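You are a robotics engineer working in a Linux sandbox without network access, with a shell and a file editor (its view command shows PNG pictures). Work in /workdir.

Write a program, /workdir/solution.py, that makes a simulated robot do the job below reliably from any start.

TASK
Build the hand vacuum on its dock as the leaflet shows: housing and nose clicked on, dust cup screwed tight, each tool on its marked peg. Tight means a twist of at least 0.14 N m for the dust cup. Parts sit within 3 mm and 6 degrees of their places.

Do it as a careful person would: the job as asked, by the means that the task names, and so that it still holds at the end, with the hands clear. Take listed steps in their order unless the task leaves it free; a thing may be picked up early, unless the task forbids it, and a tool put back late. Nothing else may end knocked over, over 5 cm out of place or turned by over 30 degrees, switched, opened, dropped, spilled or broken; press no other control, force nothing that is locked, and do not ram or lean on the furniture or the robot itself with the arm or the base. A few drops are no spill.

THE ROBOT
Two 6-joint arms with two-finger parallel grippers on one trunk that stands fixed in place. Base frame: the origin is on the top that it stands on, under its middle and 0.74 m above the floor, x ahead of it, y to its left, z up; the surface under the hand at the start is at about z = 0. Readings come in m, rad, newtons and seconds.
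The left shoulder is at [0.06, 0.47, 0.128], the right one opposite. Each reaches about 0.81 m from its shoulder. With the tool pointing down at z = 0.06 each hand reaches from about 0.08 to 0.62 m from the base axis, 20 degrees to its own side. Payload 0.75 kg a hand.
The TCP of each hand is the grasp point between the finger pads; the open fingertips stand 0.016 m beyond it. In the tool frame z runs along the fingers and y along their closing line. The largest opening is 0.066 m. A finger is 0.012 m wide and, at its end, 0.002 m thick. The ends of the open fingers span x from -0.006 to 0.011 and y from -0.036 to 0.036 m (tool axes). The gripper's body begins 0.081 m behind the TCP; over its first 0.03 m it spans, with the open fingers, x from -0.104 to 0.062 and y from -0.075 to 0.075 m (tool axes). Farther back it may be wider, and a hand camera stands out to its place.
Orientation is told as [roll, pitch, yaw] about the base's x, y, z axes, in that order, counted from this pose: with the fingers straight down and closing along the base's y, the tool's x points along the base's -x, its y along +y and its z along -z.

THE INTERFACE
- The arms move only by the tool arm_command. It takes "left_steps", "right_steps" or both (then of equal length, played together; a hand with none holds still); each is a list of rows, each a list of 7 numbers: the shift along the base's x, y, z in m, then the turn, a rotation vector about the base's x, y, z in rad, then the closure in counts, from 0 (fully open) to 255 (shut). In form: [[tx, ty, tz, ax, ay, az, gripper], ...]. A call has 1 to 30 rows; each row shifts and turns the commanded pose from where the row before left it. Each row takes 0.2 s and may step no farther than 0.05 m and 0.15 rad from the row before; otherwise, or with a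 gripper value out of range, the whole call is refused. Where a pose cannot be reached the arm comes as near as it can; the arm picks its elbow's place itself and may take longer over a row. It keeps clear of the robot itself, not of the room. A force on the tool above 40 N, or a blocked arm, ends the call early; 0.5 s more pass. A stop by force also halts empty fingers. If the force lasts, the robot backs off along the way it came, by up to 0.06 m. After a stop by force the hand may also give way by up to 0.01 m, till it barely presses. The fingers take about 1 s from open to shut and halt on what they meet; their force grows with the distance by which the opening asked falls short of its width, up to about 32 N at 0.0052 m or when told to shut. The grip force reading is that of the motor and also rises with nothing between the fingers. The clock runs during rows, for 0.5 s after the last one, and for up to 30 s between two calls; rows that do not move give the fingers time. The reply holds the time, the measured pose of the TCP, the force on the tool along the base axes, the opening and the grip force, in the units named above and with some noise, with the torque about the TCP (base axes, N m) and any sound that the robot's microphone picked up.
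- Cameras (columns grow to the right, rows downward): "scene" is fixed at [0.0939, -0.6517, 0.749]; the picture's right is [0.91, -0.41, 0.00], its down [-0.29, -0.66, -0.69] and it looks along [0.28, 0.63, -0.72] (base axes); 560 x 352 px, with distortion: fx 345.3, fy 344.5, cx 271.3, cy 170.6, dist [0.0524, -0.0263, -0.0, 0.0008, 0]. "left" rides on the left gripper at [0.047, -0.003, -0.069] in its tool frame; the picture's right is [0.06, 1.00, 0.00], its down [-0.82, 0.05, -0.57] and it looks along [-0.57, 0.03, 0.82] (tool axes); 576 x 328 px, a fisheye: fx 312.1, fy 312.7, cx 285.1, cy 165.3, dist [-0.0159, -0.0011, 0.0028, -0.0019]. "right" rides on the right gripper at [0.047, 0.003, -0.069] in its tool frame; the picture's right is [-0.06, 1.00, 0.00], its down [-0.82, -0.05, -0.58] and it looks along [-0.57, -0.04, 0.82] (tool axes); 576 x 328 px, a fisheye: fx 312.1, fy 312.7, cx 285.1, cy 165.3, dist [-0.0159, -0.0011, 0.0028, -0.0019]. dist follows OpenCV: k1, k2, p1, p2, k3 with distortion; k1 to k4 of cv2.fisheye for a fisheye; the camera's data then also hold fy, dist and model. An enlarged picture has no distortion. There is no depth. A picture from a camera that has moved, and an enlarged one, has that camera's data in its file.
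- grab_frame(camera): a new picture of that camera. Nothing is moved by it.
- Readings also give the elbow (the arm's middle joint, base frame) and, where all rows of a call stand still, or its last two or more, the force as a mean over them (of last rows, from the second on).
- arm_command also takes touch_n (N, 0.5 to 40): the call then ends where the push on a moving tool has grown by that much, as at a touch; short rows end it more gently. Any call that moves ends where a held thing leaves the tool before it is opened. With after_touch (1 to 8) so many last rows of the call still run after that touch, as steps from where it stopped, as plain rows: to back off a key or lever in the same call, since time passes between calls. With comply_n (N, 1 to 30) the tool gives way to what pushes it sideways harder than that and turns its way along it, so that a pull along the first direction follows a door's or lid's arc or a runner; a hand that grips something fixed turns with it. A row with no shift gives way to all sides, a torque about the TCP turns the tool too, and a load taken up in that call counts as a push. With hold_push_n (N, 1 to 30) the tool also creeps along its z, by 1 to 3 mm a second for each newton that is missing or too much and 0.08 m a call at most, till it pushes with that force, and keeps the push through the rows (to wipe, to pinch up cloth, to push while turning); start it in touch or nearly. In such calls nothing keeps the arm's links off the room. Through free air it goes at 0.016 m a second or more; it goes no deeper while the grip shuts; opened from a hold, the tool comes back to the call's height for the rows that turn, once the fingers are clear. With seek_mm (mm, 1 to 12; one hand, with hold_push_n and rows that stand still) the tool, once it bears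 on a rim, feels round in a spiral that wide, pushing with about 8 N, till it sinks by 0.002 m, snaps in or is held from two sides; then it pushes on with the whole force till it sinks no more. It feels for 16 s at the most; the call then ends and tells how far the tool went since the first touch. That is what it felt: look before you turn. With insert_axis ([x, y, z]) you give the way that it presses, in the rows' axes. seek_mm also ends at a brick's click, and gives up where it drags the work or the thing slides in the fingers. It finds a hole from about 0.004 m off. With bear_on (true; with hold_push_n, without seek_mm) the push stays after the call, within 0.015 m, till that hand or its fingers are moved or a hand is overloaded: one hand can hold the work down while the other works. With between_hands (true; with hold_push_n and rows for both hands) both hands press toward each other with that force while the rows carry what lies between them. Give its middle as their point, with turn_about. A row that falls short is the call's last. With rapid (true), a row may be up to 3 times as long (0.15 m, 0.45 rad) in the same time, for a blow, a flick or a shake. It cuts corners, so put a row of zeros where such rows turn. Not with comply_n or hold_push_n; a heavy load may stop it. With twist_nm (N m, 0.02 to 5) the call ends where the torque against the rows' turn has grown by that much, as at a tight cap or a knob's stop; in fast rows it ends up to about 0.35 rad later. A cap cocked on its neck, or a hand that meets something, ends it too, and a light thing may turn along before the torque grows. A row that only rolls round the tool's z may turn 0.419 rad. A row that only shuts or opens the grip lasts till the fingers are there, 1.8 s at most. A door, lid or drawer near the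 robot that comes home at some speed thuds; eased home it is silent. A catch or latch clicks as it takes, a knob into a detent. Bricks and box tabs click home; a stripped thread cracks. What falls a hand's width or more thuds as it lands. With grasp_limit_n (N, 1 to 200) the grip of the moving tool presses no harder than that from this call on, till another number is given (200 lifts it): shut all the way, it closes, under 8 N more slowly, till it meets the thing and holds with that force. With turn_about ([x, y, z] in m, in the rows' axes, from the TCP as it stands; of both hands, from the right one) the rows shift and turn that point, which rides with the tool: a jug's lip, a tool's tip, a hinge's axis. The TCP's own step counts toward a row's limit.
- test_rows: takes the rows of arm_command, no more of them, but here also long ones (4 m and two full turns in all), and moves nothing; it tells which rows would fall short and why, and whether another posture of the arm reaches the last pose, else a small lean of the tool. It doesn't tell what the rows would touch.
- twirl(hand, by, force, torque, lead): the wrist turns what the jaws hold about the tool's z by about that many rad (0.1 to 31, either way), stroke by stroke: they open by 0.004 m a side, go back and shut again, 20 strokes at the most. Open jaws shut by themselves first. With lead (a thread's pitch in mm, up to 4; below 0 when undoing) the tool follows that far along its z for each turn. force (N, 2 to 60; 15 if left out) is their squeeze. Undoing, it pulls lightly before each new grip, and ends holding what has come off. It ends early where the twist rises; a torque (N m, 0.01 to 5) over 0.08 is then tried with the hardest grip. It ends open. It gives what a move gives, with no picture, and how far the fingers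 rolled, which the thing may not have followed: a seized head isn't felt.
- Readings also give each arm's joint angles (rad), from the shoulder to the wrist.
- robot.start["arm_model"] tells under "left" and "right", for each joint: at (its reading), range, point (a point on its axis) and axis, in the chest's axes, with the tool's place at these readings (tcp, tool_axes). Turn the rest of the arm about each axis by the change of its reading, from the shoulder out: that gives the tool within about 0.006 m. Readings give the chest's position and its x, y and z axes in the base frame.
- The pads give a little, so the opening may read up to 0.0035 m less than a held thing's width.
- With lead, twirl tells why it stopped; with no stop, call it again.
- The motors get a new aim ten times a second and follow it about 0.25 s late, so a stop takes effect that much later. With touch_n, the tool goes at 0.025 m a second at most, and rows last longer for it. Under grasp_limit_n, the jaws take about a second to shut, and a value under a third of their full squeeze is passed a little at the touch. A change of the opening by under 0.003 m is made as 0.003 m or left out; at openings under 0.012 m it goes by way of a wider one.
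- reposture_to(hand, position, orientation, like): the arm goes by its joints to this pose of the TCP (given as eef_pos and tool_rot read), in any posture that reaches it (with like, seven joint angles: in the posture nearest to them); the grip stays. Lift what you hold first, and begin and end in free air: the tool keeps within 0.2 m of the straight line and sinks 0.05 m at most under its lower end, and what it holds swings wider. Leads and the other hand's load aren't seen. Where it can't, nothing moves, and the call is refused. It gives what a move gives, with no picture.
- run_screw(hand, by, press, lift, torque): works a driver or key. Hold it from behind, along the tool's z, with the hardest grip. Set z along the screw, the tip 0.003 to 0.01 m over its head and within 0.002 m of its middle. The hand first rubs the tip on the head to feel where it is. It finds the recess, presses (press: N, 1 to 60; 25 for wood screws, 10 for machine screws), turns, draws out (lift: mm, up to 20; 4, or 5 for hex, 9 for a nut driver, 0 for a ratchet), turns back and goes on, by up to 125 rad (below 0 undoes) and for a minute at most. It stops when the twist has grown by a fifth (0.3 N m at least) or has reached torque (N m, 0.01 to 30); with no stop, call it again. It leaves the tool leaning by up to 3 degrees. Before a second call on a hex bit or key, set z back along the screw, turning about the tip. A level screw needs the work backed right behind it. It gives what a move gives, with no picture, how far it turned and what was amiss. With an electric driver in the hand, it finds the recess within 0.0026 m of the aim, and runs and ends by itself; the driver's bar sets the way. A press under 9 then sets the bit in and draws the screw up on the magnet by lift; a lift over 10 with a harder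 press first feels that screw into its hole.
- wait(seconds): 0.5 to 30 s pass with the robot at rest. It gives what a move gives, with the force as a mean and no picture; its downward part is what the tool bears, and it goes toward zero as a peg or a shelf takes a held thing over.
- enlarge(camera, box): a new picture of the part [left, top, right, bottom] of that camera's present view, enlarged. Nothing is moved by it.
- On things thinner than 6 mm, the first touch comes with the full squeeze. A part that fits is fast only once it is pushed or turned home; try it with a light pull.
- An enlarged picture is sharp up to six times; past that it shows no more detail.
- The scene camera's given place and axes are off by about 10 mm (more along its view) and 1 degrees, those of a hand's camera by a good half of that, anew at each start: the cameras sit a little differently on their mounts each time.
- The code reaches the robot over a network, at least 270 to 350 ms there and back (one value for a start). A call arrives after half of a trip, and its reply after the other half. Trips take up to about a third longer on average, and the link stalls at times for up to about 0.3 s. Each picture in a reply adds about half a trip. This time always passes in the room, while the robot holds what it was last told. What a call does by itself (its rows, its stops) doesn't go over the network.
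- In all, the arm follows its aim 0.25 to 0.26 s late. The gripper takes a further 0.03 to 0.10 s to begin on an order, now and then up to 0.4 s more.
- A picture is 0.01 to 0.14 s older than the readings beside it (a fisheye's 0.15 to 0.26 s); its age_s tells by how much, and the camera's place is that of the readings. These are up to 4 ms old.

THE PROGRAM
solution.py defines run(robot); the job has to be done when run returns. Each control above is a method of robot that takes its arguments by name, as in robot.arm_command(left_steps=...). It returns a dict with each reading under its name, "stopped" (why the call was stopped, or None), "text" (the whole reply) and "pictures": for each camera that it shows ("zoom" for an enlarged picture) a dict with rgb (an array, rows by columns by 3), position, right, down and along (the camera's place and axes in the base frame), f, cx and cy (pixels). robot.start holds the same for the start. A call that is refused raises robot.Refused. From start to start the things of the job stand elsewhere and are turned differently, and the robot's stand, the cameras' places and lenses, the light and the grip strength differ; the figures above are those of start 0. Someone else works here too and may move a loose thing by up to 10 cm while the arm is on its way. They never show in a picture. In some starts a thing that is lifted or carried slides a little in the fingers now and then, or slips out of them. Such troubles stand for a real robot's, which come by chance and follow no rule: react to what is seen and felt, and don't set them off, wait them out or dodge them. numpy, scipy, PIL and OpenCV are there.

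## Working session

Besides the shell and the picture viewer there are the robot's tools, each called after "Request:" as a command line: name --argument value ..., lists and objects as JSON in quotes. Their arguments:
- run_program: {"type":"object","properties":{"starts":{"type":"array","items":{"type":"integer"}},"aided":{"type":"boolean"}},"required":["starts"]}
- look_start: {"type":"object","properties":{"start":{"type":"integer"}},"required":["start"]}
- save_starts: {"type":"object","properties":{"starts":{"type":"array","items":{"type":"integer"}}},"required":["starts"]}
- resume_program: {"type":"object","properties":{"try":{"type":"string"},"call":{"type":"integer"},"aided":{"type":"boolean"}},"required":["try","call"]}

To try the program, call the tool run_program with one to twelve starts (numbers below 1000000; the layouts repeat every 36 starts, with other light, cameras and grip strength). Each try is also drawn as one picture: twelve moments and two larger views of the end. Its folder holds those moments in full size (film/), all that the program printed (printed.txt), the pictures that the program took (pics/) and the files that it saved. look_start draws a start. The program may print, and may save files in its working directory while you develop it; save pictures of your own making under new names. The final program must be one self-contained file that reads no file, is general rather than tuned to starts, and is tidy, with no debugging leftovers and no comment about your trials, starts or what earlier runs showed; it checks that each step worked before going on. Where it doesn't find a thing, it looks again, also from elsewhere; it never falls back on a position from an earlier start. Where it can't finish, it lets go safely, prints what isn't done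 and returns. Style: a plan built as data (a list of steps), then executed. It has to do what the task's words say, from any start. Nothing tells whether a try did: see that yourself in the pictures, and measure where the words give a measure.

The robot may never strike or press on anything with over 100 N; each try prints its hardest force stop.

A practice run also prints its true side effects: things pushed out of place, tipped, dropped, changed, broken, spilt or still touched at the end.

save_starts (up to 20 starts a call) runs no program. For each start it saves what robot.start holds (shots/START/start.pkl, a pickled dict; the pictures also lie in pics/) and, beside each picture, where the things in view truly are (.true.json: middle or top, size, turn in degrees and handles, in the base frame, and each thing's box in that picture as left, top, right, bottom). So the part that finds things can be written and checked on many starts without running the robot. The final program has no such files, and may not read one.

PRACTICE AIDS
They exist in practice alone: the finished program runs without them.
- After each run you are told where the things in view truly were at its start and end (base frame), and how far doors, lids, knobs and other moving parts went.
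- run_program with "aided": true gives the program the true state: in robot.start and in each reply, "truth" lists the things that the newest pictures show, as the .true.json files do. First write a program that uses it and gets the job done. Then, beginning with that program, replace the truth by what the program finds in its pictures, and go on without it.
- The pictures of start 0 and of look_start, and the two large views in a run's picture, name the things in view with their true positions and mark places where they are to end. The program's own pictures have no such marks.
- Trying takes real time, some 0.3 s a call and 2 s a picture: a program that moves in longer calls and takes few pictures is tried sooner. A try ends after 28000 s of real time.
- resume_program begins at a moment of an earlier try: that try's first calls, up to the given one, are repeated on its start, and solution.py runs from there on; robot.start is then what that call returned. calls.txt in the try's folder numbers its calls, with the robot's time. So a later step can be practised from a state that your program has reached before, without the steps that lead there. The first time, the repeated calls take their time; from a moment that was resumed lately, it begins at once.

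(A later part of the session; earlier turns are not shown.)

```bash
cd /workdir && cat src/e_cell.py src/f_calibration.py src/g_finding.py
```

```text
# ---------------------------------------------------------------- the room and ways through it

ARM_FOOT = Turned([(0, 0), (115, 0), (115, 30), (80, 75), (70, 170), (0, 170)])
UNKNOWN = [Hull(grid((50, 800), (-350, 350), (0, 120))), Hull(grid((180, 800), (-650, 650), (0, 120))),
           Hull(grid((490, 800), (-330, 330), (0, 120)).tolist()
                + grid((570, 800), (-330, 330), (290,)).tolist())]


class Cell:
    """Both arms and all that is known to stand round them."""

    def __init__(self, robot):
        self.robot, self.state, self.heard = robot, robot.start, ''
        self.arms = [Arm(self, name) for name in ('left', 'right')]
        self.things = {f'unknown {k}': Thing('unknown', shape, pose()) for k, shape in enumerate(UNKNOWN)}
        self.feet = [Thing('foot', ARM_FOOT, pose((x, y, 0))) for x, y in
                     ((0.06, 0.47), (0.06, -0.47), (-0.05, 0))]

    def call(self, control, **arguments):
        reply = getattr(self.robot, control)(**arguments)
        self.state = reply if 'left_joint angles' in reply else self.state
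        self.heard += str(reply.get('sound', ''))
        dev.call(self, control, arguments, reply)  #DEV
        for arm in self.arms:
            if arm.load:
                arm.load.pose = arm.pose @ invert(arm.grasp)
        return reply

    def obstacles(self, but=()):
        carried = [arm.load for arm in self.arms]
        return [thing for thing in (*self.things.values(), *self.feet) if thing.name not in but and thing not in carried]

    def clearance(self, arm, q, opening=None, cargo=None, but=(), alone=False):
        """Least distance of the arm, and of the cargo points in its tool frame, from all else."""
        opening = arm.opening if opening is None else opening
        centres, radii = arm.balls(q, opening, arm.cargo if cargo is None else cargo)
        forearm, camera = centres[:, -10:-7], centres[:, -15, None]
        least = norm(forearm - camera).min(1) - 0.06
        if not alone:
            others, sizes = arm.other.balls(arm.other.joints, arm.other.opening, arm.other.cargo)
            sizes = np.maximum(sizes, 0.008)
            near = norm(centres - others.mean(0)) < norm(others - others.mean(0)).max() + 0.12
            room = np.ones(near.shape)
            room[near] = (cdist(centres[near], others) - sizes).min(1, initial=1)
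            least = np.minimum(least, (room - radii).min(1) - 0.01)
        centres, radii = centres[:, :-3], radii[:-3]
        least = np.minimum(least, (centres[..., 2] - radii).min(1))
        low, high = centres.min(1), centres.max(1)
        for thing in self.obstacles(but):
            corners = carry(thing.pose, thing.shape.corners)
            near = ((low < corners.max(0) + 0.07) & (high > corners.min(0) - 0.07)).all(1)
            if near.any():
                room = thing.shape.distance(local(thing.pose, centres[near])) - radii
                least[near] = np.minimum(least[near], room.min(1))
        return np.minimum(least, 0.03)

    def route(self, arm, goal, margin=0.018):
        """A short way of straight legs in joint space that keeps clear, or None."""
        ends = [arm.joints, goal]
        room = self.clearance(arm, np.array(ends)) - 1.5 * MM
        nodes, exits = list(ends), [[0], [1]]
        for end, own in zip(ends, exits):
            T = forward(arm.side, end)
            inward = unit((shoulder(arm.side) - T[:3, 3]) * (1, 1, 0))
            for up, back, home in grid((0, 0.05, 0.11, 0.18), (0, 0.07), (0, 0.09))[1:]:
                q = inverse(arm.side, shifted(T, up * UP - back * T[:3, 2] + home * inward))
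                if reachable(q):
                    own.append(len(nodes))
                    nodes.append(q)
        middles = [[]]
        for waist, lift in grid(np.linspace(ends[0][0], goal[0], 3), (-0.9, -0.4)):
            middles.append([len(nodes)])
            nodes.append(np.r_[waist, lift, 1.1 - lift, (ends[0][3:] + goal[3:]) / 2])
        nodes = np.array(nodes)
        lengths = cdist(nodes * LEVERS, nodes * LEVERS)
        ways = [list(dict.fromkeys([0, a, *middle, b, 1]))
                for a, middle, b in itertools.product(exits[0], middles, exits[1])]
        ways.sort(key=lambda way: lengths[way[:-1], way[1:]].sum() + 0.02 * len(way))
        tips = [forward(arm.side, end)[:3, 3] for end in ends]
        clear = {}

        def is_clear(leg):
            if leg not in clear:
                q = np.linspace(*nodes[list(leg)], int(lengths[leg] / 0.014) + 2)
                away = cdist(forward(arm.side, q)[:, :3, 3], tips)
                wanted = np.minimum(margin, (room + 0.15 * np.maximum(away - 0.01, 0)).min(1))
                clear[leg] = (self.clearance(arm, q) >= wanted).all()
            return clear[leg]

        for way in ways:
            legs = sorted(zip(way, way[1:]), key=lambda leg: (leg not in clear, lengths[leg]))
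            if all(map(is_clear, legs)):
                return nodes[way[1:]]
            if len(clear) > 150:
                break
        return None

    def travel(self, arm, goal, speed=None):
        way = self.route(arm, goal)
        if way is None and not self.is_parked(arm.other) and not arm.other.load:
            self.park(arm.other)
            way = self.route(arm, goal)
        if way is None:
            way = self.route(arm, goal, margin=0.006)
        if way is None:
            raise NoWay(f'no free way for the {arm.name} arm')
        arm.follow(way, speed or (0.16 if arm.load else 0.22))
        if not arm.aim_known and not arm.load and self.clearance(arm, arm.joints[None]) > 0.025:
            arm.reset_aim()

    @staticmethod
    def parking(arm):
        return inverse(arm.side, pose((0.27, 0.42 * arm.side, 0.3), pointing(-0.3 * arm.side, 0.2)))

    def is_parked(self, arm):
        return abs(arm.joints - self.parking(arm)).max() < 0.1

    def park(self, arm):
        if not self.is_parked(arm):
            way = self.route(arm, self.parking(arm))
            if way is None:
                way = self.route(arm, self.parking(arm), margin=0.0)
            if way is None:
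                raise NoWay(f'the {arm.name} arm has no free way out')
            arm.follow(way, 0.22, hold=0)

    def viewpoints(self, arm, point, distances, elevations, rolls=(0,), alone=False):
        """Free postures whose camera looks at the point, as joints and (heading, elevation, distance)."""
        ahead = np.arctan2(*(point - shoulder(arm.side))[1::-1])
        choices = grid(ahead + np.arange(-5, 6) * 0.3, elevations, distances, rolls)
        heading, elevation, distance, roll = choices.T
        sight = pointing(heading, np.pi / 2 - elevation)
        axes = sight @ about(2, roll) @ about(1, 25 * DEG)
        q = inverse(arm.side, pose(point - distance[:, None] * sight[..., 2] - axes @ arm.mount[:3, 3], axes))
        choices, q = choices[reachable(q)], q[reachable(q)]
        free = self.clearance(arm, q, alone=alone) > 0.02 if len(q) else []
        return q[free], choices[free]


# ---------------------------------------------------------------- calibration

def mount_from_fingers(cell, arm):
    """Where the camera sits on the hand, from a picture of the fingers."""
    for attempt in range(4):
        arm.jaws((46 + 4 * attempt) * MM)
        view = arm.picture()
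        view.blockers = []
        tries = [Thing('fingers', fingers(arm.opening), arm.pose) for _ in range(3)]
        scores = [locate(view, thing, spread(6, 6, 0.8, 0.8)) for thing in tries]
        log('fingers', arm.name, np.round(scores, 2))  #DEV
        keep('fingers', view, [tries[np.argmax(scores)]], opening=arm.opening)  #DEV
        if max(scores) > 0.5:
            arm.jaws(WIDEST)
            return invert(tries[np.argmax(scores)].pose) @ view.pose
        arm.follow([arm.joints + (0.1, 0, 0, 0, 0, 0.3)])
    raise Trouble(f'the {arm.name} camera does not see its fingers')


class Calibration:
    """Joint offsets and camera mounts of both arms, from many sights of the dock."""

    def __init__(self, cell):
        self.cell, self.sights = cell, []
        self.by_fingers = [mount_from_fingers(cell, arm) for arm in cell.arms]
        for arm, mount in zip(cell.arms, self.by_fingers):
            arm.mount = mount

    def add(self, view, dock, start):
        """Takes in that the view shows the dock at the pose `start`, and solves anew."""
        self.sights.append((view.arm, view.readings, invert(view.pose) @ start))
        arms = self.cell.arms

        def unpack(x):
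            mounts = [nudged(arm.given_mount, step, arm.given_mount[:3, 3])
                      for arm, step in zip(arms, x[12:24].reshape(2, 6))]
            place = pose((*(start[:2, 3] + x[24:26]), BOARD_TOP), about(2, yaw(start) + x[26]))
            return x[:12].reshape(2, 6), mounts, place

        def misfit(x):
            offsets, mounts, place = unpack(x)
            terms = [offsets.ravel() / np.tile([0.8, 0.5, 0.5, 2, 1.5, 1.5], 2) / DEG,
                     x[12:24] / np.tile(spread(6, 6, 0.6, 0.6), 2)]
            terms += [gap(invert(seen), invert(mount)) / spread(0.5, 0.6, 0.4, 0.4)
                      for seen, mount in zip(self.by_fingers, mounts)]
            for arm, readings, seen in self.sights:
                k = arms.index(arm)
                error = gap(forward(arm.side, readings + offsets[k]) @ mounts[k] @ seen, place)
                terms.append(error / spread(0.6, 0.7, 0.2, 0.15))
            return np.concatenate(terms)

        solution = least_squares(misfit, np.zeros(27), loss='soft_l1', f_scale=2.5, x_scale=0.01,
                                 max_nfev=12, ftol=1e-3)
        offsets, mounts, dock.pose = unpack(solution.x)
        for arm, own, mount in zip(arms, offsets, mounts):
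            arm.offsets, arm.mount = own, mount
        log('  calib', np.degrees(offsets).round(1).tolist(), dock.pose[:2, 3], np.degrees(yaw(dock.pose)).round(1), 'worst', abs(solution.fun[24:]).max().round(1))  #DEV

    def look_round(self, arm, dock, wanted=5):
        """Looks at the dock from postures that differ as much as they can."""
        q, _ = self.cell.viewpoints(arm, dock.centre, (0.27, 0.32, 0.38), np.arange(0.5, 1.5, 0.15),
                                    rolls=(-0.6, 0, 0.6), alone=True)
        weights, taken = np.array([3, 2, 2, 1, 1.5, 0.5]), [arm.joints]
        for _ in range(wanted + 4):
            sights = sum(sight[0] is arm for sight in self.sights)
            if sights >= wanted:
                return
            novelty = cdist(q * weights, taken * weights).min(1)
            taken.append(q[np.argmax(novelty - 0.45 * norm((q - arm.joints) * weights))])
            try:
                self.cell.travel(arm, taken[-1])
            except Trouble:
                continue
            view = arm.picture(dock.centre, 0.17 if sights < 2 else 0.14)
            unsure = (spread(14, 10, 2.5, 2.5), spread(5, 5, 1.5, 1.5), spread(2.5, 2.5, 0.6, 0.6))
            tries = [dock.at(dock.pose) for _ in range(3 if sights < 2 else 1)]
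            scores = [locate(view, thing, unsure[min(sights, 2)]) for thing in tries]
            log('dock', arm.name, np.round(scores, 2), (gap(tries[np.argmax(scores)].pose, dock.pose) * np.repeat([1e3, 1 / DEG], 3)).round(1))  #DEV
            keep('dock', view, [tries[np.argmax(scores)]])  #DEV
            if max(scores) > 0.3:
                self.add(view, dock, tries[np.argmax(scores)].pose)
        if sights < 3:
            raise Trouble(f'the {arm.name} camera sees too little of the dock')


# ---------------------------------------------------------------- finding things

Guess = namedtuple('Guess', 'thing evidence share')


def evidence(view, things, shifts=np.zeros((1, 3)), leeway=0.7 * MM):
    """How much the picture speaks for each thing at each shift, counted in spots."""
    pixels = leeway * view.focal / norm(things[0].centre - view.eye)
    lines = view.lines(min((0, 1, 2, 4, 8, 12), key=lambda blur: abs(np.hypot(blur, 1) - pixels)))
    lens, rows, scores = view.lens, view.size[1] // 2, []
    moves = (lens @ shifts.T).astype(np.float32)[:, :, None]
    for thing in things:
        points, tangents, weights, spots, paints = thing.shape.sketch(local(thing.pose, view.eye))
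        rays = lens @ (carry(thing.pose, np.vstack([points, spots])) - view.eye).T
        count, runs = len(points), lens @ thing.pose[:3, :3] @ tangents.T
        wanted = -doubled(unit((runs[:2] * rays[2, :count] - rays[:2, :count] * runs[2]).T))
        x, y, z = moves + rays.astype(np.float32)[:, None]
        x, y = x / np.maximum(z, MM), y / np.maximum(z, MM)
        found = cv2.remap(lines, x[:, :count], y[:, :count], cv2.INTER_LINEAR)
        agree = np.clip(found[..., 0] * wanted[:, 0] + found[..., 1] * wanted[:, 1], 0, 1)
        scores.append((agree - 0.3 * found[..., 2]) @ weights.astype(np.float32))
        if len(spots):
            x, y = x[:, count:] / 2, y[:, count:] / 2
            y = np.where((y > 0) & (y < rows - 1), y + paints.astype(np.float32) * int(rows), -9)
            scores[-1] += 0.4 * cv2.remap(view.tones, x, y, cv2.INTER_LINEAR).sum(1)
    return np.array(scores)


def certainty(view, thing):
    """The evidence for a part as a share of the most that there could be."""
    _, _, weights, _, paints = thing.shape.sketch(local(thing.pose, view.eye))
    return evidence(view, [thing]).item() / (0.7 * weights.sum() + 0.4 * np.where(paints, 1, 0.15).sum())


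def level_grid(across, along, step):
    return grid(np.arange(-across, across + 1e-6, step), np.arange(-along, along + 1e-6, step), [0])


def best_guesses(things, shifts, scores, count, alike=3):
    """The things that score best, each at its best shift. Few of one name point the same way."""
    guesses = []
    for k in np.argsort(-scores.max(1)):
        twins = [other for other in guesses if other.name == things[k].name
                 and other.pose[:3, 2] @ things[k].pose[:3, 2] > 0.8]
        if len(twins) < alike:
            guesses.append(things[k].at(shifted(things[k].pose, shifts[scores[k].argmax()])))
        if len(guesses) == count:
            break
    return guesses


def find_dock(views):
    """The view that shows the dock best and the dock in it, which may yet be some degrees off."""
    shifts, found = level_grid(0.2, 0.2, 0.01), []
    for view in views:
        middle = view.on_level(view.size[None] / 2, BOARD_TOP)[0]
        turned = [Thing('dock', DOCK, pose(middle, about(2, angle))) for angle in np.arange(30) * np.pi / 15]
        for dock in best_guesses(turned, shifts, evidence(view, turned, shifts, 6 * MM), 3):
            locate(view, dock, spread(8, 18, 3, 5))
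            found.append((evidence(view, [dock]).item(), view, dock))
        if max(score for score, _, _ in found) > 90:
            break
    log('dock guesses', np.round([f[0] for f in found], 1))  #DEV
    return max(found, key=lambda entry: entry[0])


def find_upright(views, name, shape, middle, across, along):
    """A big thing that stands about square to the robot, somewhere round the middle."""
    thing = Thing(name, shape, pose(middle))
    for reach, step in ((1, 8 * MM), (0.1, 2 * MM)):
        shifts = level_grid(across * reach, along * reach, step)
        turned = [thing.at(thing.pose @ pose(axes=about(2, k * step / shape.radius))) for k in range(-3, 4)]
        scores = sum(evidence(view, turned, shifts, step) for view in views)
        thing, = best_guesses(turned, shifts, scores, 1)
    log(name, thing.pose[:3, 3], yaw(thing.pose) / DEG, scores.max())  #DEV
    return thing, scores.max()


def on_board(points, board):
    return board.shape.distance(local(board.pose, points * (1, 1, 0) + UP * BOARD_TOP / 2)) < 0


def resting(name, axes, spot, board):
    """The part with these axes and its middle over the spot, let down on the board or the table."""
    shape = PARTS[name]
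    corners = (shape.corners - shape.middle) @ axes.T
    middle = np.r_[spot[:2], (BOARD_TOP * on_board(corners + spot, board) - corners[:, 2]).max()]
    return Thing(name, shape, pose(middle - axes @ shape.middle, axes))


def attitudes(name):
    """Axes of the part as it may stand or lie on level ground."""
    spins = [0] if PARTS[name].round else np.arange(6) * np.pi / 6
    ways = [*grid([0], (0, np.pi), spins), *grid(np.arange(20) * np.pi / 10, [LYING[name] * DEG], [0])]
    return [about(2, heading) @ about(1, tilt) @ about(2, spin) for heading, tilt, spin in ways]


def odd_spots(views, known):
    """Spots on the table where the views agree on colours or bent edges, the oddest first."""
    shape = 150, 262
    spots = grid(np.arange(shape[0]) * 5 + 20, np.arange(shape[1]) * 5 - 655, [28]) * MM
    votes, voters = np.zeros((2, len(spots)))
    for view in views:
        mask = view.open_ground(known)[::2, ::2]
        field = cv2.resize(view.field(0), mask.shape[::-1], interpolation=cv2.INTER_AREA)
        colour = np.max([view.paints[2], *view.paints[4:]], 0)
        layers = np.dstack([field, norm(field), colour, np.ones_like(mask)]) * mask[..., None]
        layers = cv2.GaussianBlur(layers, (0, 0), 0.007 * view.focal / view.eye[2])
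        odd = 3 * (layers[..., 2] - norm(layers[..., :2])) + layers[..., 3]
        vote, voter = sample(np.dstack([odd, layers[..., 4]]) * mask[..., None],
                             view.project(spots).reshape(*shape, 2) / 2).reshape(-1, 2).T
        votes, voters = votes + vote, voters + voter
    odd = (votes / (voters + 0.3)).reshape(shape)
    peaks = np.flatnonzero((odd == cv2.dilate(odd, np.ones((9, 9)))) & (odd > 0.08))
    peaks = peaks[np.argsort(-odd.ravel()[peaks])]
    dev.odd = odd  #DEV
    return spots[peaks]


def overlap(thing, others):
    """How deep the thing reaches into any of the others."""
    points = carry(thing.pose, np.vstack([thing.shape.corners, thing.shape.middle]))
    return -min(other.shape.distance(local(other.pose, points)).min() for other in others)


def explain(views, spot, names, known, board):
    """The parts that may show at the spot, each with its evidence and that as a share of the most."""
    around = spot + level_grid(0.03, 0.03, 0.02)
    worth = [view.shows(around, known).mean() ** 3 * unit(view.eye - spot)[2] / norm(view.eye - spot) for view in views]
    views = [views[k] for k in np.argsort(worth)[::-1][:3] if worth[k] > 0.2 * max(worth)]
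    ways = level_grid(0.048, 0.048, 0.048)
    slope = np.cross(ways[on_board(spot + ways, board)].sum(0), UP).round(2)
    things = [resting(name, axes, spot, board) for name in names for axes in attitudes(name)]
    if slope.any():
        things += [thing.at(nudged(thing.pose, np.r_[0, 0, 0, 19 * DEG * unit(slope)], thing.centre)) for thing in things]
    shifts, found = level_grid(0.036, 0.036, 0.004), []
    scores = sum(evidence(view, things, shifts, 3 * MM) for view in views[:2])
    for thing in best_guesses(things, shifts, scores, 8) if views else ():
        turns = np.vstack([np.zeros(3), UP, -UP] + [np.eye(3)[:2], -np.eye(3)[:2]] * bool(slope.any()))
        if not slope.any():
            thing = resting(thing.name, thing.pose[:3, :3], thing.centre, board)
        for step in np.array([4, 2.5, 1.5, 1]) * MM:
            tries = [thing.at(nudged(thing.pose, np.r_[0, 0, 0, vector * 1.4 * step / thing.shape.radius], thing.centre))
                     for vector in turns]
            nudges = grid(*[np.arange(-2, 3)] * 3) * step * (1, 1, 0.8 if slope.any() else 0.3)
            scores = sum(evidence(view, tries, nudges, 0.7 * step) for view in views)
            thing, = best_guesses(tries, nudges, scores, 1)
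        if overlap(thing, known) < 10 * MM:
            found.append(Guess(thing, scores.max() / len(views), np.mean([certainty(view, thing) for view in views])))
    return sorted(found, key=lambda guess: -guess.evidence)


def find_parts(views, names, known, board):
    """Finds as many of the named parts as it can; the plain ones first, then the rest among them."""
    found = []
    for least in (0.45, 0.2):
        left, guesses = [name for name in names if name not in [thing.name for thing in found]], []
        for spot in odd_spots(views, known + found)[:len(left) + 5] if left else ():
            own = explain(views, spot, left, known + found, board)
            log('  spot', spot[:2], [(g.thing.name.split()[0], int(g.evidence), round(float(g.share), 2), int(lean(g.thing.pose) / DEG)) for g in own])  #DEV
            guesses += own
        chosen = []
        for guess in sorted(guesses, key=lambda guess: -guess.evidence):
            if guess.thing.name in left and overlap(guess.thing, known + chosen) < 10 * MM:
                chosen.append(guess.thing)
                left.remove(guess.thing.name)
                found += [guess.thing] * bool(guess.share > least)
                guess.thing.score = guess.evidence, guess.share  #DEV
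    return found
```

```bash
cd /workdir && cat src/h_grips.py src/i_plan.py src/j_job.py
```

```text
# ---------------------------------------------------------------- choosing grips

# Where a part may be held: at what height, how wide it is there, how far toward the
# fingertips its axis lies, and for the flat nozzles from what side (degrees).
BANDS = {
    'battery handle': [(30, 50, 3), (44, 50, 3)],
    'fan motor': [(35.5, 41, 8), (15, 36, 7)],
    'motor housing': [(22, 50, 3), (34, 50, 3)],
    'foam filter': [(16, 37, 8)],
    'pleated filter': [(27, 29, 7)],
    'mesh shroud': [(26, 43, 4), (38, 43, 4)],
    'dust cup': [(36, 50, 3), (50, 50, 3), (62, 50, 3)],
    'nose cone': [(33, 19, 9)],
    'slot nozzle': [(18, 26, 8), (32, 25.5, 6), (52, 24, 5, 0), (46, 21, 6, 90)],
    'dusting brush': [(18, 26, 8), (36, 34, 6)],
    'wide nozzle': [(18, 26, 8), (36, 23, 6, 90), (57, 56.4, 5, 0)],
}
RUN_UP = 50 * MM  # straight way of the fingers to a grip and away from it
Grips = namedtuple('Grips', 'poses widths openings tilts')


def backed(tools, distance):
    return shifted(tools, -distance * tools[..., :3, 2])


@cache
def grips(name):
    """Kinds of grip on a part. Each has several tool poses, which its symmetry makes alike."""
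    shape, kinds = PARTS[name], []
    alike = np.arange(0, 360, 15 if shape.round else 180)
    for height, width, depth, *side in BANDS[name]:
        sides = side or np.arange(0, alike[1], 15)
        for tilt, heading in grid(np.arange(-165, 181, 15), sides):
            axes = pointing((heading + alike) * DEG, tilt * DEG)
            tools = pose((height * UP - axes @ (3, 0, depth)) * MM, axes)
            way = backed(tools[:1], np.linspace(0, RUN_UP, 9)[:, None])
            palm = shape.distance(carry(tools[0], PALM_BALLS[:, :3])) - PALM_BALLS[:, 3]
            shut = shape.distance(carry(tools[0], finger_points(width * MM)))
            openings = [opening for opening in np.minimum(np.arange(12, 30, 4) + width, 66) * MM
                        if shape.distance(carry(way, finger_points(opening))).min() > 4.4 * MM]
            if palm.min() > 4 * MM and shut.min() > -1.2 * MM and openings:
                kinds.append((tools, width * MM, openings[0], tilt * DEG))
    return Grips(*map(np.array, zip(*kinds)))


def strain(q):
    """How near a posture is to a stretched elbow, a straight wrist or a joint's stop."""
    stops = np.minimum(q - LOWEST, HIGHEST - q)
    return (np.maximum(1 - stops / (0.3, 0.3, 0.75, 0.3, 0.35, 0.3), 0) ** 2) @ (1, 1, 1.5, 1, 1, 1)


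def hardship(cell, arm, thing, tools, openings, rise):
    """What it costs to hold the thing with each of the tool poses, to lift it and to let it go."""
    stations = np.stack([tools, backed(tools, RUN_UP / 2), backed(tools, RUN_UP),
                         shifted(tools, UP * rise / 2), shifted(tools, UP * rise)], 1)
    q = inverse(arm.side, stations)
    good = reachable(q).all(1) & (abs(q - q[:, :1]).max((1, 2)) < 0.9)
    costs = np.zeros(len(tools))
    for k in range(4):
        if good.any():
            room = cell.clearance(arm, q[good, k], openings[good], NOTHING, [thing.name], alone=True)
            costs[good] += np.maximum(1 - room / (12 * MM), 0) ** 2 * (1.5 if k == 0 else 0.7)
            good[good] = room > 1.5 * MM
    slant = abs(tools[:, 2, 1])
    return np.where(good, costs + strain(q).max(1) + 2 * slant ** 2, np.inf)


def grip_costs(cell, arm, thing, rise=40 * MM, among=None):
    """The cost of each kind of grip and each of its poses on the thing."""
    kinds = grips(thing.name)
    costs = np.full(kinds.poses.shape[:2], np.inf)
    among = np.ones(len(costs), bool) if among is None else among
    tools = thing.pose @ kinds.poses[among].reshape(-1, 4, 4)
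    openings = np.repeat(kinds.openings[among], costs.shape[1])
    costs[among] = hardship(cell, arm, thing, tools, openings, rise).reshape(-1, costs.shape[1])
    return costs


def free_spots(cell, thing, count=6):
    """Level spots, well apart, with much room round them."""
    board, others = cell.things['board'], cell.obstacles([thing.name, 'board'])
    spots = grid(np.arange(0.2, 0.5, 0.02), np.arange(-0.4, 0.41, 0.02), [0.025])
    spots = spots[on_board(spots[:, None] + level_grid(0.04, 0.04, 0.04), board).all(1)]
    room = np.min([other.shape.distance(local(other.pose, spots)) for other in others], 0)
    spots, room = spots[room > thing.shape.radius + 8 * MM], room[room > thing.shape.radius + 8 * MM]
    worth, chosen = np.minimum(room, 0.075) - 0.06 * norm(spots - thing.centre), []
    while len(chosen) < count and np.isfinite(worth).any():
        chosen.append(spots[np.argmax(worth)])
        worth[norm(spots - chosen[-1]) < 0.11] = -np.inf
    return chosen


Move = namedtuple('Move', 'cost arm kind alike place')  # no place: straight into the assembly


def plan_move(cell, thing, seat, rise, liking):
    """The next grip on a part, and where to set it down first if no grip suits its seat as well."""
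    now = {arm: grip_costs(cell, arm, thing) for arm in cell.arms}
    last = {arm: grip_costs(cell, arm, thing.at(seat), rise, np.isfinite(liking)).min(1) + liking for arm in cell.arms}

    def cheapest(there, place=None, more=0):
        totals = {arm: now[arm].min(1) + there[arm] for arm in cell.arms}
        arm = min(totals, key=lambda arm: totals[arm].min())
        kind = totals[arm].argmin()
        return Move(totals[arm][kind] + more, arm, kind, now[arm][kind].argmin(), place)

    moves = [cheapest(last)]
    spins = [0] if thing.shape.round else np.arange(4) * np.pi / 4
    standing = [about(2, spin) for spin in spins]
    lying = [about(2, k * np.pi / 3) @ about(1, LYING[thing.name] * DEG) for k in range(6)]
    for bother, ways in ((1.5, standing), (4, lying)):
        if min(move.cost for move in moves) < bother + 0.7:
            break
        for spot, axes in itertools.product(free_spots(cell, thing), ways):
            down = resting(thing.name, axes, spot, cell.things['board'])
            there = {arm: grip_costs(cell, arm, down, among=np.isfinite(now[arm].min(1)) | np.isfinite(last[arm])).min(1)
                     for arm in cell.arms}
            onward = min(min((there[arm] + last[arm]).min() for arm in cell.arms), 20 + 10 * norm(spot - seat[:3, 3]))
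            moves.append(cheapest(there, down.pose, bother + onward))
    return min(moves, key=lambda move: move.cost)


# ---------------------------------------------------------------- the job

@dataclass
class Step:
    """Puts a part on a base. Lengths are in millimetres."""
    part: str
    base: str
    place: tuple  # of the part's foot, in the frame of the base
    depth: float  # how far above its place the part first meets the assembly
    drop: float = 0  # how far above its place the fingers must let it go
    finish: str = 'rest'


PLAN = [
    Step('battery handle', 'dock', SOCKET_AT / MM, depth=18),
    Step('fan motor', 'battery handle', (0, 0, 45.5), depth=24.5, drop=4),
    Step('motor housing', 'battery handle', (0, 0, 58), depth=27.5, finish='click'),
    Step('foam filter', 'motor housing', (0, 0, 48), depth=34, drop=17),
    Step('pleated filter', 'motor housing', (0, 0, 70), depth=12),
    Step('mesh shroud', 'motor housing', (0, 0, 59), depth=47),
    Step('dust cup', 'motor housing', (0, 0, 48), depth=63, finish='screw'),
    Step('nose cone', 'dust cup', (0, 0, 75), depth=12, finish='click'),
    Step('slot nozzle', 'dock', PEGS_AT[0] / MM, depth=18),
    Step('dusting brush', 'dock', PEGS_AT[1] / MM, depth=18),
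    Step('wide nozzle', 'dock', PEGS_AT[2] / MM, depth=18),
]


def liking(step):
    """What speaks against each kind of grip for putting the part on."""
    tilts = grips(step.part).tilts
    return np.where(abs(tilts) < 95 * DEG, 0.6 * (abs(abs(tilts) - 35 * DEG) / (50 * DEG)) ** 2 + 0.3 * (tilts < 0), np.inf)


class Job:
    """Carries out the steps of the plan."""

    def __init__(self, robot):
        self.cell = Cell(robot)
        self.things, self.arms = self.cell.things, self.cell.arms
        self.built = ['dock']

    def others(self, *but):
        return self.cell.obstacles(['board', 'unknown', *but])

    # ------------------------------------------------------------ getting to know the table

    def sweep(self, arm):
        views = []
        for x, y in ((0.47, 0.33), (0.33, 0.45), (0.2, 0.33), (0.36, 0.2), (0.18, 0.1), (0.34, 0.0)):
            point = np.array([x, y * arm.side, 0.02])
            q, choices = self.cell.viewpoints(arm, point, (0.34, 0.38, 0.42, 0.46), np.arange(0.7, 1.45, 0.1), alone=True)
            ahead = np.arctan2(*(point - shoulder(arm.side))[1::-1])
            cost = abs(choices[:, :3] - (ahead, 1.25, 0.42)) @ (0.3, 1, 3)
            self.cell.travel(arm, q[np.argmin(cost)])
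            views.append(arm.picture())
            keep('raw', views[-1])  #DEV
        return views

    def survey(self):
        cell, views, dock = self.cell, [], None
        for arm in self.arms:
            arm.reset_aim()
            cell.park(arm)
        calibration = Calibration(cell)
        for arm in self.arms:
            views += self.sweep(arm)
            if not dock:
                score, view, dock = find_dock(views[::-1])
                calibration.add(view, dock, dock.pose)
            calibration.look_round(arm, dock)
            cell.park(arm)
        for view in views:
            view.recalibrate()
        board, _ = find_upright(views, 'board', BOARD, (0.33, 0, 0), 0.06, 0.14)
        leaflet, _ = find_upright(views, 'leaflet', LEAFLET, board.pose[:3, 3] + (0.28, 0, 0), 0.06, 0.14)
        self.things.clear()
        self.things.update(board=board, dock=dock, leaflet=leaflet)
        self.things.update({part.name: part for part in find_parts(views, list(PARTS), self.others(), board)})
        dev.check(self.things)  #DEV

    # ------------------------------------------------------------ looking

    def sight(self, arm, things, point, half, distances, elevations, liking, tag=''):
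        """Takes a picture from where little hides the things. `liking` prices the lines of sight."""
        q, choices = self.cell.viewpoints(arm, point, distances, elevations, alone=not arm.other.load)
        eyes = (forward(arm.side, q) @ arm.mount)[:, :3, 3]
        costs = liking(unit(point - eyes)) + 6 * choices[:, 2] + 0.4 * strain(q) + 0.3 * norm((q - arm.joints) * LEVERS)
        spots = np.vstack([carry(thing.pose, thing.shape.corners) for thing in things])
        spots = spots[norm(spots - point) < half]
        blockers = [*self.others(*(thing.name for thing in things)), *[arm.other.outline()] * bool(arm.other.load)]
        order = np.argsort(costs)[:16]
        for k in order:
            costs[k] += 3 * np.mean(hidden(spots, eyes[k], blockers)) if len(spots) else 0
        for k in sorted(order, key=costs.__getitem__)[:4]:
            try:
                self.cell.travel(arm, q[k])
                return arm.picture(point, half)
            except NoWay:
                continue
        raise Trouble(f'the {arm.name} camera gets no view')

    def nearer_arm(self, point):
        return min(self.arms, key=lambda arm: norm(point - shoulder(arm.side)))

    def look_at(self, name):
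        """Finds out exactly how a loose part lies, from two sides."""
        thing, views = self.things[name], []
        arm, axis, known = self.nearer_arm(thing.centre), thing.pose[:3, 2], self.others(name)
        for _ in range(2):
            def liking(rays):
                alike = sum(np.maximum(rays @ unit(thing.centre - view.eye) - 0.65, 0) for view in views)
                return abs(rays[:, 2] + 0.8) + 0.8 * abs(abs(rays @ axis) - 0.65) + 5 * alike
            views.append(self.sight(arm, [thing], thing.centre, 0.075, (0.19, 0.23, 0.28), np.arange(0.6, 1.5, 0.15), liking))
        guesses = explain(views, thing.centre * (1, 1, 0) + 0.028 * UP, [name], known, self.things['board'])
        log('look', name, [(int(g.evidence), round(float(g.share), 2), int(lean(g.thing.pose) / DEG)) for g in guesses])  #DEV
        if not guesses or guesses[0].share < 0.3:
            raise Trouble(f'the {name} is not where it was')
        thing = guesses[0].thing
        scores = fit(views, [thing], [spread(2, 2, 3, 5)], known, reaches=(8, 6, 4, 3, 2, 1.5))
        if name == 'foam filter' and lean(thing.pose) > 120 * DEG:
            thing.pose = thing.pose @ pose(2 * thing.shape.middle, about(0, np.pi))
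        for view in views: keep('look ' + name, view, [thing], known)  #DEV
        log('  fit', scores.round(2), thing.centre, round(lean(thing.pose) / DEG, 1))  #DEV
        self.things[name] = thing
        return thing

    def look_in_hand(self, arm):
        """Measures how the part sits in the fingers."""
        view = arm.picture()
        tries = [arm.load.at(arm.load.pose) for _ in range(2)]
        scores = [locate(view, thing, spread(2.5, 2.5, 4, 2), self.others()) for thing in tries]
        best = tries[np.argmax(scores)]
        log('  in hand', np.round(scores, 2), 'moved', (gap(invert(arm.pose) @ best.pose, invert(arm.grasp), best.shape.middle) * np.repeat([1e3, 1 / DEG], 3)).round(1), 'width', arm.opening)  #DEV
        keep('hand ' + best.name, view, [best], self.others())  #DEV
        arm.load.pose, arm.grasp = best.pose, invert(best.pose) @ arm.pose
        return view

    # ------------------------------------------------------------ taking and leaving

    def take(self, thing, arm, kind, alike):
        kinds = grips(thing.name)
        grasp, width = kinds.poses[kind, alike], kinds.widths[kind]
        arm.spare = kinds.openings[kind]
        self.cell.travel(arm, inverse(arm.side, backed(thing.pose @ grasp, RUN_UP)))
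        arm.jaws(arm.spare)
        view, before = arm.picture(thing.centre, 0.06), thing.pose
        score = locate(view, thing, spread(1.5, 1, 1.5, 1.5), self.others())
        log('take', thing.name, arm.name, 'tilt', round(kinds.tilts[kind] / DEG), 'score', round(score, 2), 'share', round(certainty(view, thing), 2), (gap(thing.pose, before, thing.shape.middle) * np.repeat([1e3, 1 / DEG], 3)).round(1))  #DEV
        keep('take ' + thing.name, view, [thing], self.others())  #DEV
        arm.slide(backed(thing.pose @ grasp, 22 * MM), 0.1, hold=0)
        arm.slide(thing.pose @ grasp, 0.05)
        arm.settle(thing.pose @ grasp, within=(1.2, 1.5, 2), rounds=2)
        arm.jaws(0, force=6 if thing.name == 'foam filter' else 200)
        log('  shut', arm.opening, 'for', width, self.cell.state[arm.name + '_grasp_force'])  #DEV
        if abs(arm.opening - width) > 7 * MM:
            self.let_go(arm)
            raise Trouble(f'the fingers missed the {thing.name}')
        arm.load, arm.grasp = thing, grasp
        arm.slide(shifted(arm.pose, 40 * MM * UP), 0.08)
        self.look_in_hand(arm)

    def let_go(self, arm):
        arm.load = None
        arm.jaws(arm.spare)
        for distance in (RUN_UP, 0.6 * RUN_UP):
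            if reachable(arm.line(backed(arm.pose, distance))).all():
                return arm.slide(backed(arm.pose, distance), 0.08, hold=0)
        arm.slide(shifted(arm.pose, RUN_UP * UP), 0.08, hold=0)

    def carry_over(self, arm, place, rise, height):
        """Brings the held part to some height over the place, turned as suits the arm best."""
        thing = arm.load
        turned = place @ pose(axes=about(2, np.arange(0, 360, 10 if thing.shape.round else 180) * DEG))
        tools = turned @ arm.grasp
        costs = hardship(self.cell, arm, thing, tools, np.full(len(tools), arm.spare), rise)
        costs += 0.1 * np.nan_to_num(norm((inverse(arm.side, tools) - arm.joints) * LEVERS))
        log('  over', costs.min().round(2))  #DEV
        if not np.isfinite(costs.min()):
            raise Trouble(f'the {thing.name} cannot be set there with this grip')
        tool = tools[np.argmin(costs)]
        self.cell.travel(arm, inverse(arm.side, shifted(tool, rise * UP)))
        arm.slide(shifted(tool, height * UP), 0.05)
        return turned[np.argmin(costs)]

    def set_down(self, arm, place):
        place = self.carry_over(arm, place, 40 * MM, 10 * MM)
        self.look_in_hand(arm)
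        self.sink(arm, place @ arm.grasp, 4)
        self.let_go(arm)

    def sink(self, arm, goal, force, first=3 * MM):
        """Lowers the tool straight to the goal and presses. Returns by how much it stays short."""
        stride = first
        while (left := arm.pose[2, 3] - goal[2, 3]) > 1.5 * MM:
            stride = min(stride, left)
            arm.slide(shifted(goal, (left - stride) * UP), 0.03, hold=1)
            gain = left - (arm.pose[2, 3] - goal[2, 3])
            log('    sink', round(left * 1e3, 1), 'gain', round(gain * 1e3, 1), 'off', (gap(goal, arm.pose) * np.repeat([1e3, 1 / DEG], 3)).round(1), arm.wrench.round(2))  #DEV
            if gain < 0.3 * stride:
                break
            stride = min(stride + 2 * MM, 10 * MM)
        return self.press(arm, goal, force)

    def press(self, arm, goal, force):
        for push in np.arange(4, force + 3.9, 4):
            q = inverse(arm.side, shifted(goal, UP * (arm.pose[2, 3] - goal[2, 3] - 0.5 * MM)))
            arm.send([arm.aim_for(q) - push * jacobian(arm.side, q)[2] / STIFFNESS], hold=2)
            log('    press', push, 'off', (gap(goal, arm.pose) * np.repeat([1e3, 1 / DEG], 3)).round(1), arm.wrench.round(2))  #DEV
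            if 'click' in self.cell.heard:
                break
        short = arm.pose[2, 3] - goal[2, 3]
        arm.send([arm.aim_for(inverse(arm.side, shifted(goal, UP * short)))], hold=1)
        return short

    # ------------------------------------------------------------ putting together

    def seat(self, step):
        base = self.things[step.base].pose
        return pose(carry(base, np.array(step.place) * MM), about(2, yaw(base)))

    def follow_base(self, step, before):
        """Moves the rest of the assembly as the base was seen to have moved."""
        shift = self.things[step.base].centre - carry(before, self.things[step.base].shape.middle)
        for name in self.built:
            if name != step.base:
                self.things[name].pose = shifted(self.things[name].pose, shift)

    def watch(self, arm, step, point, half):
        """Brings the other hand's camera to look at the joint from the side."""
        along = unit(arm.pose[:3, 1] * (1, 1, 0))
        things = [self.things[step.part], self.things[step.base]]
        return self.sight(arm.other, things, point, half, (0.19, 0.23, 0.28, 0.34), np.arange(0.3, 1.0, 0.15),
                          lambda rays: 2 * abs(rays[:, 2] + 0.45) + 0.5 * abs(abs(rays @ along) - 0.7))

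    def compare(self, arm, step, side):
        """Fits the held part and its base to the hand's own picture and one from the side."""
        own, part, base = self.look_in_hand(arm), arm.load, self.things[step.base]
        before, seen, others = base.pose, part.at(part.pose), self.others(step.base)
        unsure = spread(2, 1.5, 0.7, 0.7)
        scores = locate(side, seen, unsure, [base, *others]), locate(side, base, unsure, [seen, *others])
        side.pose, base.pose = (shifted(T, part.centre - seen.centre) for T in (side.pose, base.pose))
        both = fit([own, side], [part, base], [spread(1, 1, 1.5, 1.5), spread(2, 2, 0.5, 0.7)], others)
        arm.grasp = invert(part.pose) @ arm.pose
        self.follow_base(step, before)
        log('  compare', np.round(scores, 2), both.round(2).tolist(), 'base moved', ((base.pose - before)[:3, 3] * 1e3).round(1), 'lean', round(lean(base.pose) / DEG, 1))  #DEV
        keep('own ' + part.name, own, [part, base], others); keep('side ' + part.name, side, [part, base], others)  #DEV

    def line_up(self, arm, step, place, heights):
        """Lowers the held part through some heights over its seat, keeping it in line by sight."""
        point, half = self.seat(step)[:3, 3] + UP * (0.7 * step.depth + 8) * MM, (45 + 0.6 * step.depth) * MM
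        side = self.watch(arm, step, point, half)
        for height in heights:
            self.compare(arm, step, side)
            seat = self.seat(step)
            place = pose(seat[:3, 3], place[:3, :3])
            error = gap(arm.load.pose, place)
            log('   error', (error * np.repeat([1e3, 1 / DEG], 3)).round(1), 'entry at', step.depth)  #DEV
            if error[2] < (step.depth + 3.5) * MM and norm(error[:2]) < 0.8 * MM and lean(arm.load.pose) < 2 * DEG:
                break
            goal = shifted(place, height * UP) @ arm.grasp
            if error[2] - height > 2 * MM:
                arm.slide(goal, 0.03, hold=1)
            arm.settle(goal, invert(arm.grasp)[:3, 3], rounds=3)
            side = arm.other.picture(point, half)
        return place

    def inspect(self, arm, step):
        """How far the part is from its seat, as the other hand's camera sees it."""
        part, base = self.things[step.part], self.things[step.base]
        view, before = arm.other.picture(carry(part.pose, part.shape.middle / 2), 0.065), base.pose
        others = self.others(step.part, step.base)
        scores = locate(view, base, spread(1.5, 1.5, 0.7, 0.7), [part, *others]), locate(view, part, spread(1.5, 4, 2, 2), [base, *others])
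        self.follow_base(step, before)
        error = gap(part.pose, self.seat(step))
        log('  inspect', np.round(scores, 2), (error * np.repeat([1e3, 1 / DEG], 3)).round(1))  #DEV
        keep('inspect ' + part.name, view, [part, base], others)  #DEV

    def put_on(self, arm, step):
        seat = self.seat(step)
        place = self.carry_over(arm, shifted(seat, UP * step.drop * MM), (step.depth - step.drop + 20) * MM,
                                (step.depth - step.drop + 9) * MM)
        place = self.line_up(arm, step, place, (step.depth + np.array([4, 2, 2, 2, 2])) * MM)
        goal = shifted(place, UP * step.drop * MM) @ arm.grasp
        self.cell.heard = ''
        short = self.sink(arm, goal, 0 if step.drop else 28 if step.finish == 'click' else 4)
        log('  short', round(short * 1e3, 1))  #DEV
        self.compare(arm, step, arm.other.picture(place[:3, 3] + UP * 0.015, 0.06))
        log('   error', (gap(arm.load.pose, self.seat(step)) * np.repeat([1e3, 1 / DEG], 3)).round(1))  #DEV
        part = arm.load
        self.let_go(arm)
        part.pose = pose(self.seat(step)[:3, 3], place[:3, :3])
        self.inspect(arm, step)
        self.built.append(step.part)

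    def do(self, step):
        log('=====', step.part); dev.checkpoint(self, step)  #DEV
        while True:
            thing = self.look_at(step.part)
            move = plan_move(self.cell, thing, shifted(self.seat(step), UP * step.drop * MM),
                             (step.depth - step.drop + 20) * MM, liking(step))
            log('plan', round(move.cost, 2), move.arm.name, 'direct' if move.place is None else move.place[:3, 3])  #DEV
            if not np.isfinite(move.cost):
                raise Trouble(f'no grip on the {step.part}')
            self.take(thing, move.arm, move.kind, move.alike)
            if move.place is None:
                return self.put_on(move.arm, step)
            self.set_down(move.arm, move.place)
```

```bash
cd /workdir && cat dev/hooks.py dev/exp_a.py dev/build.py dev/mont.py dev/data.py; ls runs/011_start1 | head -50
```

```text
"""development hooks (stripped from the final program)"""
import os; os.environ['OPENBLAS_NUM_THREADS']='1'
import pickle,time,cv2,numpy as np
np.set_printoptions(precision=4,suppress=True,linewidth=200)
class Dev:
    n=0; t=0; k=0; truth=None; file=None; calls=[]; echo=False; cell=None
    def call(s,cell,control,arguments,reply):
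        s.n+=1; s.t=reply.get('t',s.t); s.cell=cell
        if reply.get('truth'): s.truth={t['name']:t for t in reply['truth']}
        txt=reply.get('text','')
        if reply.get('stopped') or any(w in txt for w in('sound','click','thud','crack')): log('  !!',control,reply.get('stopped'),[l for l in txt.split('\n') if any(w in l for w in('sound','click','thud','crack'))],[k for k in reply if not k.startswith(('left','right'))])
        s.reply=reply
    def check(s,things):
        import json,glob
        T={}
        for f in glob.glob('/workdir/shots/%d/pics/*.true.json'%(s.start()%36)):
            d=json.load(open(f)); d=d if isinstance(d,list) else d.get('things',d); T.update({t['name']:t for t in d})
        o=[]
        for n,t in T.items():
            if n.split()[0] in ('hand','charging'): continue
            if n not in things: o.append(n+' MISSING'); continue
            c=things[n].shape.corners@things[n].pose[:3,:3].T+things[n].pose[:3,3]; e=np.linalg.norm((c.min(0)+c.max(0))/2-t['centre'])*1e3; a=np.degrees(np.arccos(things[n].pose[2,2]))-(t.get('tilt') or 0)
            if e>12 or (abs(a)>12 and 'foam' not in n): o.append('%s off %.0f mm %.0f deg'%(n,e,a))
        log('survey check',o)
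    def checkpoint(s,job,tag):
        tag=getattr(tag,'part',tag).replace(' ','_')
        pickle.dump(dict(call=s.n,built=job.built,things={k:t.pose for k,t in job.things.items()},arms=[{k:(v.name if k=='load' and v else v) for k,v in a.__dict__.items() if k!='cell'} for a in job.arms]),open('cp_%s.pkl'%tag,'wb')); log('checkpoint',tag,'call',s.n)
    def restore(s,job,f,g):
        d=pickle.load(open(f,'rb')); shapes=dict(g['PARTS'],dock=g['DOCK'],board=g['BOARD'],leaflet=g['LEAFLET']); job.things.clear(); job.built=d['built']; s.n=d['call']
        job.things.update({k:g['Thing'](k,shapes[k],p) for k,p in d['things'].items()})
        for a,v in zip(job.arms,d['arms']): a.__dict__.update(v); a.load=job.things.get(a.load)
    def start(s): return int(os.getcwd().split('start')[-1].split('_')[0])
dev=Dev()
def log(*a):
    if dev.echo: print(*a); return
    if dev.file is None: dev.file=open('log.txt','w')
    print('%4d %5.0f %4.0f'%(dev.n,dev.t,time.process_time()),*a,file=dev.file,flush=True)
def overlay(view,things,others=()):
    im=(255*(view.rgb[...,::-1]/255.)**0.7).astype(np.uint8).copy()
    for t in things:
        for u in view.trace(t,[*things,*others],spacing=8)[1]: cv2.circle(im,tuple(np.round(u*8).astype(int)),8,(0,0,255),-1,16,3)
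    return im
def keep(tag,view,things=(),others=(),**more):
    if dev.echo: return
    dev.k+=1; name='v%03d_%s'%(dev.k,tag.replace(' ','_'))
    cell=view.arm.cell
    d=dict(png=cv2.imencode('.png',view.rgb)[1],f=view.focal,c=view.centre,pose=view.pose,arm=view.arm.name,readings=view.readings,hands=[(b.name,b.pose,b.shape.members[0][0].members[0][1][1,3]*2) for b in view.blockers],
           things={t.name:t.pose for t in things},world={k:t.pose for k,t in cell.things.items()},truth=dev.truth,**more)
    pickle.dump(d,open(name+'.pkl','wb')); cv2.imwrite(name+'.jpg',overlay(view,list(things),others)); log('    kept',name)

def run(robot):
    import traceback
    job = Job(robot)
    try:
        job.survey()
        for step in PLAN[:6]:
            job.do(step)
        dev.checkpoint(job, 'dust cup')
    except Exception:
        log(traceback.format_exc()); print(traceback.format_exc()[-300:])
"""python3 dev/build.py [final | dev/exp_x.py]  -> solution.py (and dev/core.py for offline use)"""
import sys,glob,re
src=''.join(open(f).read() for f in sorted(glob.glob('/workdir/src/*.py')))
arg=sys.argv[1] if len(sys.argv)>1 else ''
devsrc="import os,sys; os.environ['OPENBLAS_NUM_THREADS']='1'; sys.path.insert(0,'/workdir/dev')\n"+src
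open('/workdir/dev/core.py','w').write(devsrc)
if arg=='final': out=''.join(l for l in src.splitlines(True) if not l.rstrip().endswith('#DEV'))
elif arg=='core': sys.exit()
else: out=devsrc+(open(arg).read() if arg else '')
open('/workdir/solution.py','w').write(out); compile(out,'solution.py','exec'); print(len(out.splitlines()),'lines')
import sys,cv2,numpy as np,glob,os
def mont(files,out,cols=4,size=440,gamma=0.7,label=True):
    ims=[]
    for f in files:
        im=cv2.imread(f) if isinstance(f,str) else f
        s=size/max(im.shape[:2]); im=cv2.resize(im,None,fx=s,fy=s,interpolation=cv2.INTER_AREA if s<1 else cv2.INTER_CUBIC)
        im=(255*(im/255.)**gamma).astype(np.uint8)
        if label and isinstance(f,str): cv2.putText(im,'/'.join(f.split('/')[-2:])[-34:-4],(3,14),0,0.42,(0,255,255),1)
        ims.append(im)
    H=max(i.shape[0] for i in ims); W=max(i.shape[1] for i in ims)
    ims=[cv2.copyMakeBorder(i,0,H-i.shape[0],0,W-i.shape[1],0) for i in ims]
    while len(ims)%cols: ims.append(np.zeros_like(ims[0]))
    cv2.imwrite(out,np.vstack([np.hstack(ims[i:i+cols]) for i in range(0,len(ims),cols)]))
if __name__=='__main__':
    a=sys.argv; mont(a[3:],'/workdir/tmp/a.png',int(a[1]),int(a[2]))
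from core import *
import pickle,glob
from mont import mont
from hooks import overlay
dev.echo=True
def load_view(f,cal=None):
    d=pickle.load(open(f,'rb')); v=View.__new__(View); v.rgb=cv2.imdecode(d['png'],1); v.focal=d['f']; v.centre=d['c']; v.size=np.array(v.rgb.shape[1::-1]); v.fields={}; v.pose=d['pose']; v.d=d; v.name=f
    v.blockers=[Thing(n,Group([(fingers(w),pose()),(PALM,pose())]),T) for n,T,w in d['hands']]
    if cal:
        k=d['arm']=='right'; T=forward(1-2*k,d['readings']+cal['offsets'][k]); v.pose=T@cal['mounts'][k]; v.blockers[k].pose=T
    return v
def load_run(r,kind='raw',calibrated=True):
    cal=pickle.load(open(r+'/cal.pkl','rb')); return [load_view(f,cal if calibrated else None) for f in sorted(glob.glob(r+f'/v*_{kind}*.pkl'))],cal
RUNS=sorted(glob.glob('/workdir/runs/010_*'),key=lambda s:int(s.split('start')[1]))
calls.txt
cp_battery_handle.pkl
cp_fan_motor.pkl
film
film.png
log.txt
pics
printed.txt
solution.py
v001_fingers.jpg
v001_fingers.pkl
v002_fingers.jpg
v002_fingers.pkl
v003_raw.jpg
v003_raw.pkl
v004_raw.jpg
v004_raw.pkl
v005_raw.jpg
v005_raw.pkl
v006_raw.jpg
v006_raw.pkl
v007_raw.jpg
v007_raw.pkl
v008_raw.jpg
v008_raw.pkl
v009_dock.jpg
v009_dock.pkl
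v010_dock.jpg
v010_dock.pkl
v011_dock.jpg
v011_dock.pkl
v012_dock.jpg
v012_dock.pkl
v013_raw.jpg
v013_raw.pkl
v014_raw.jpg
v014_raw.pkl
v015_raw.jpg
v015_raw.pkl
v016_raw.jpg
v016_raw.pkl
v017_raw.jpg
v017_raw.pkl
v018_raw.jpg
v018_raw.pkl
v019_dock.jpg
v019_dock.pkl
v020_dock.jpg
v020_dock.pkl
v021_dock.jpg
```

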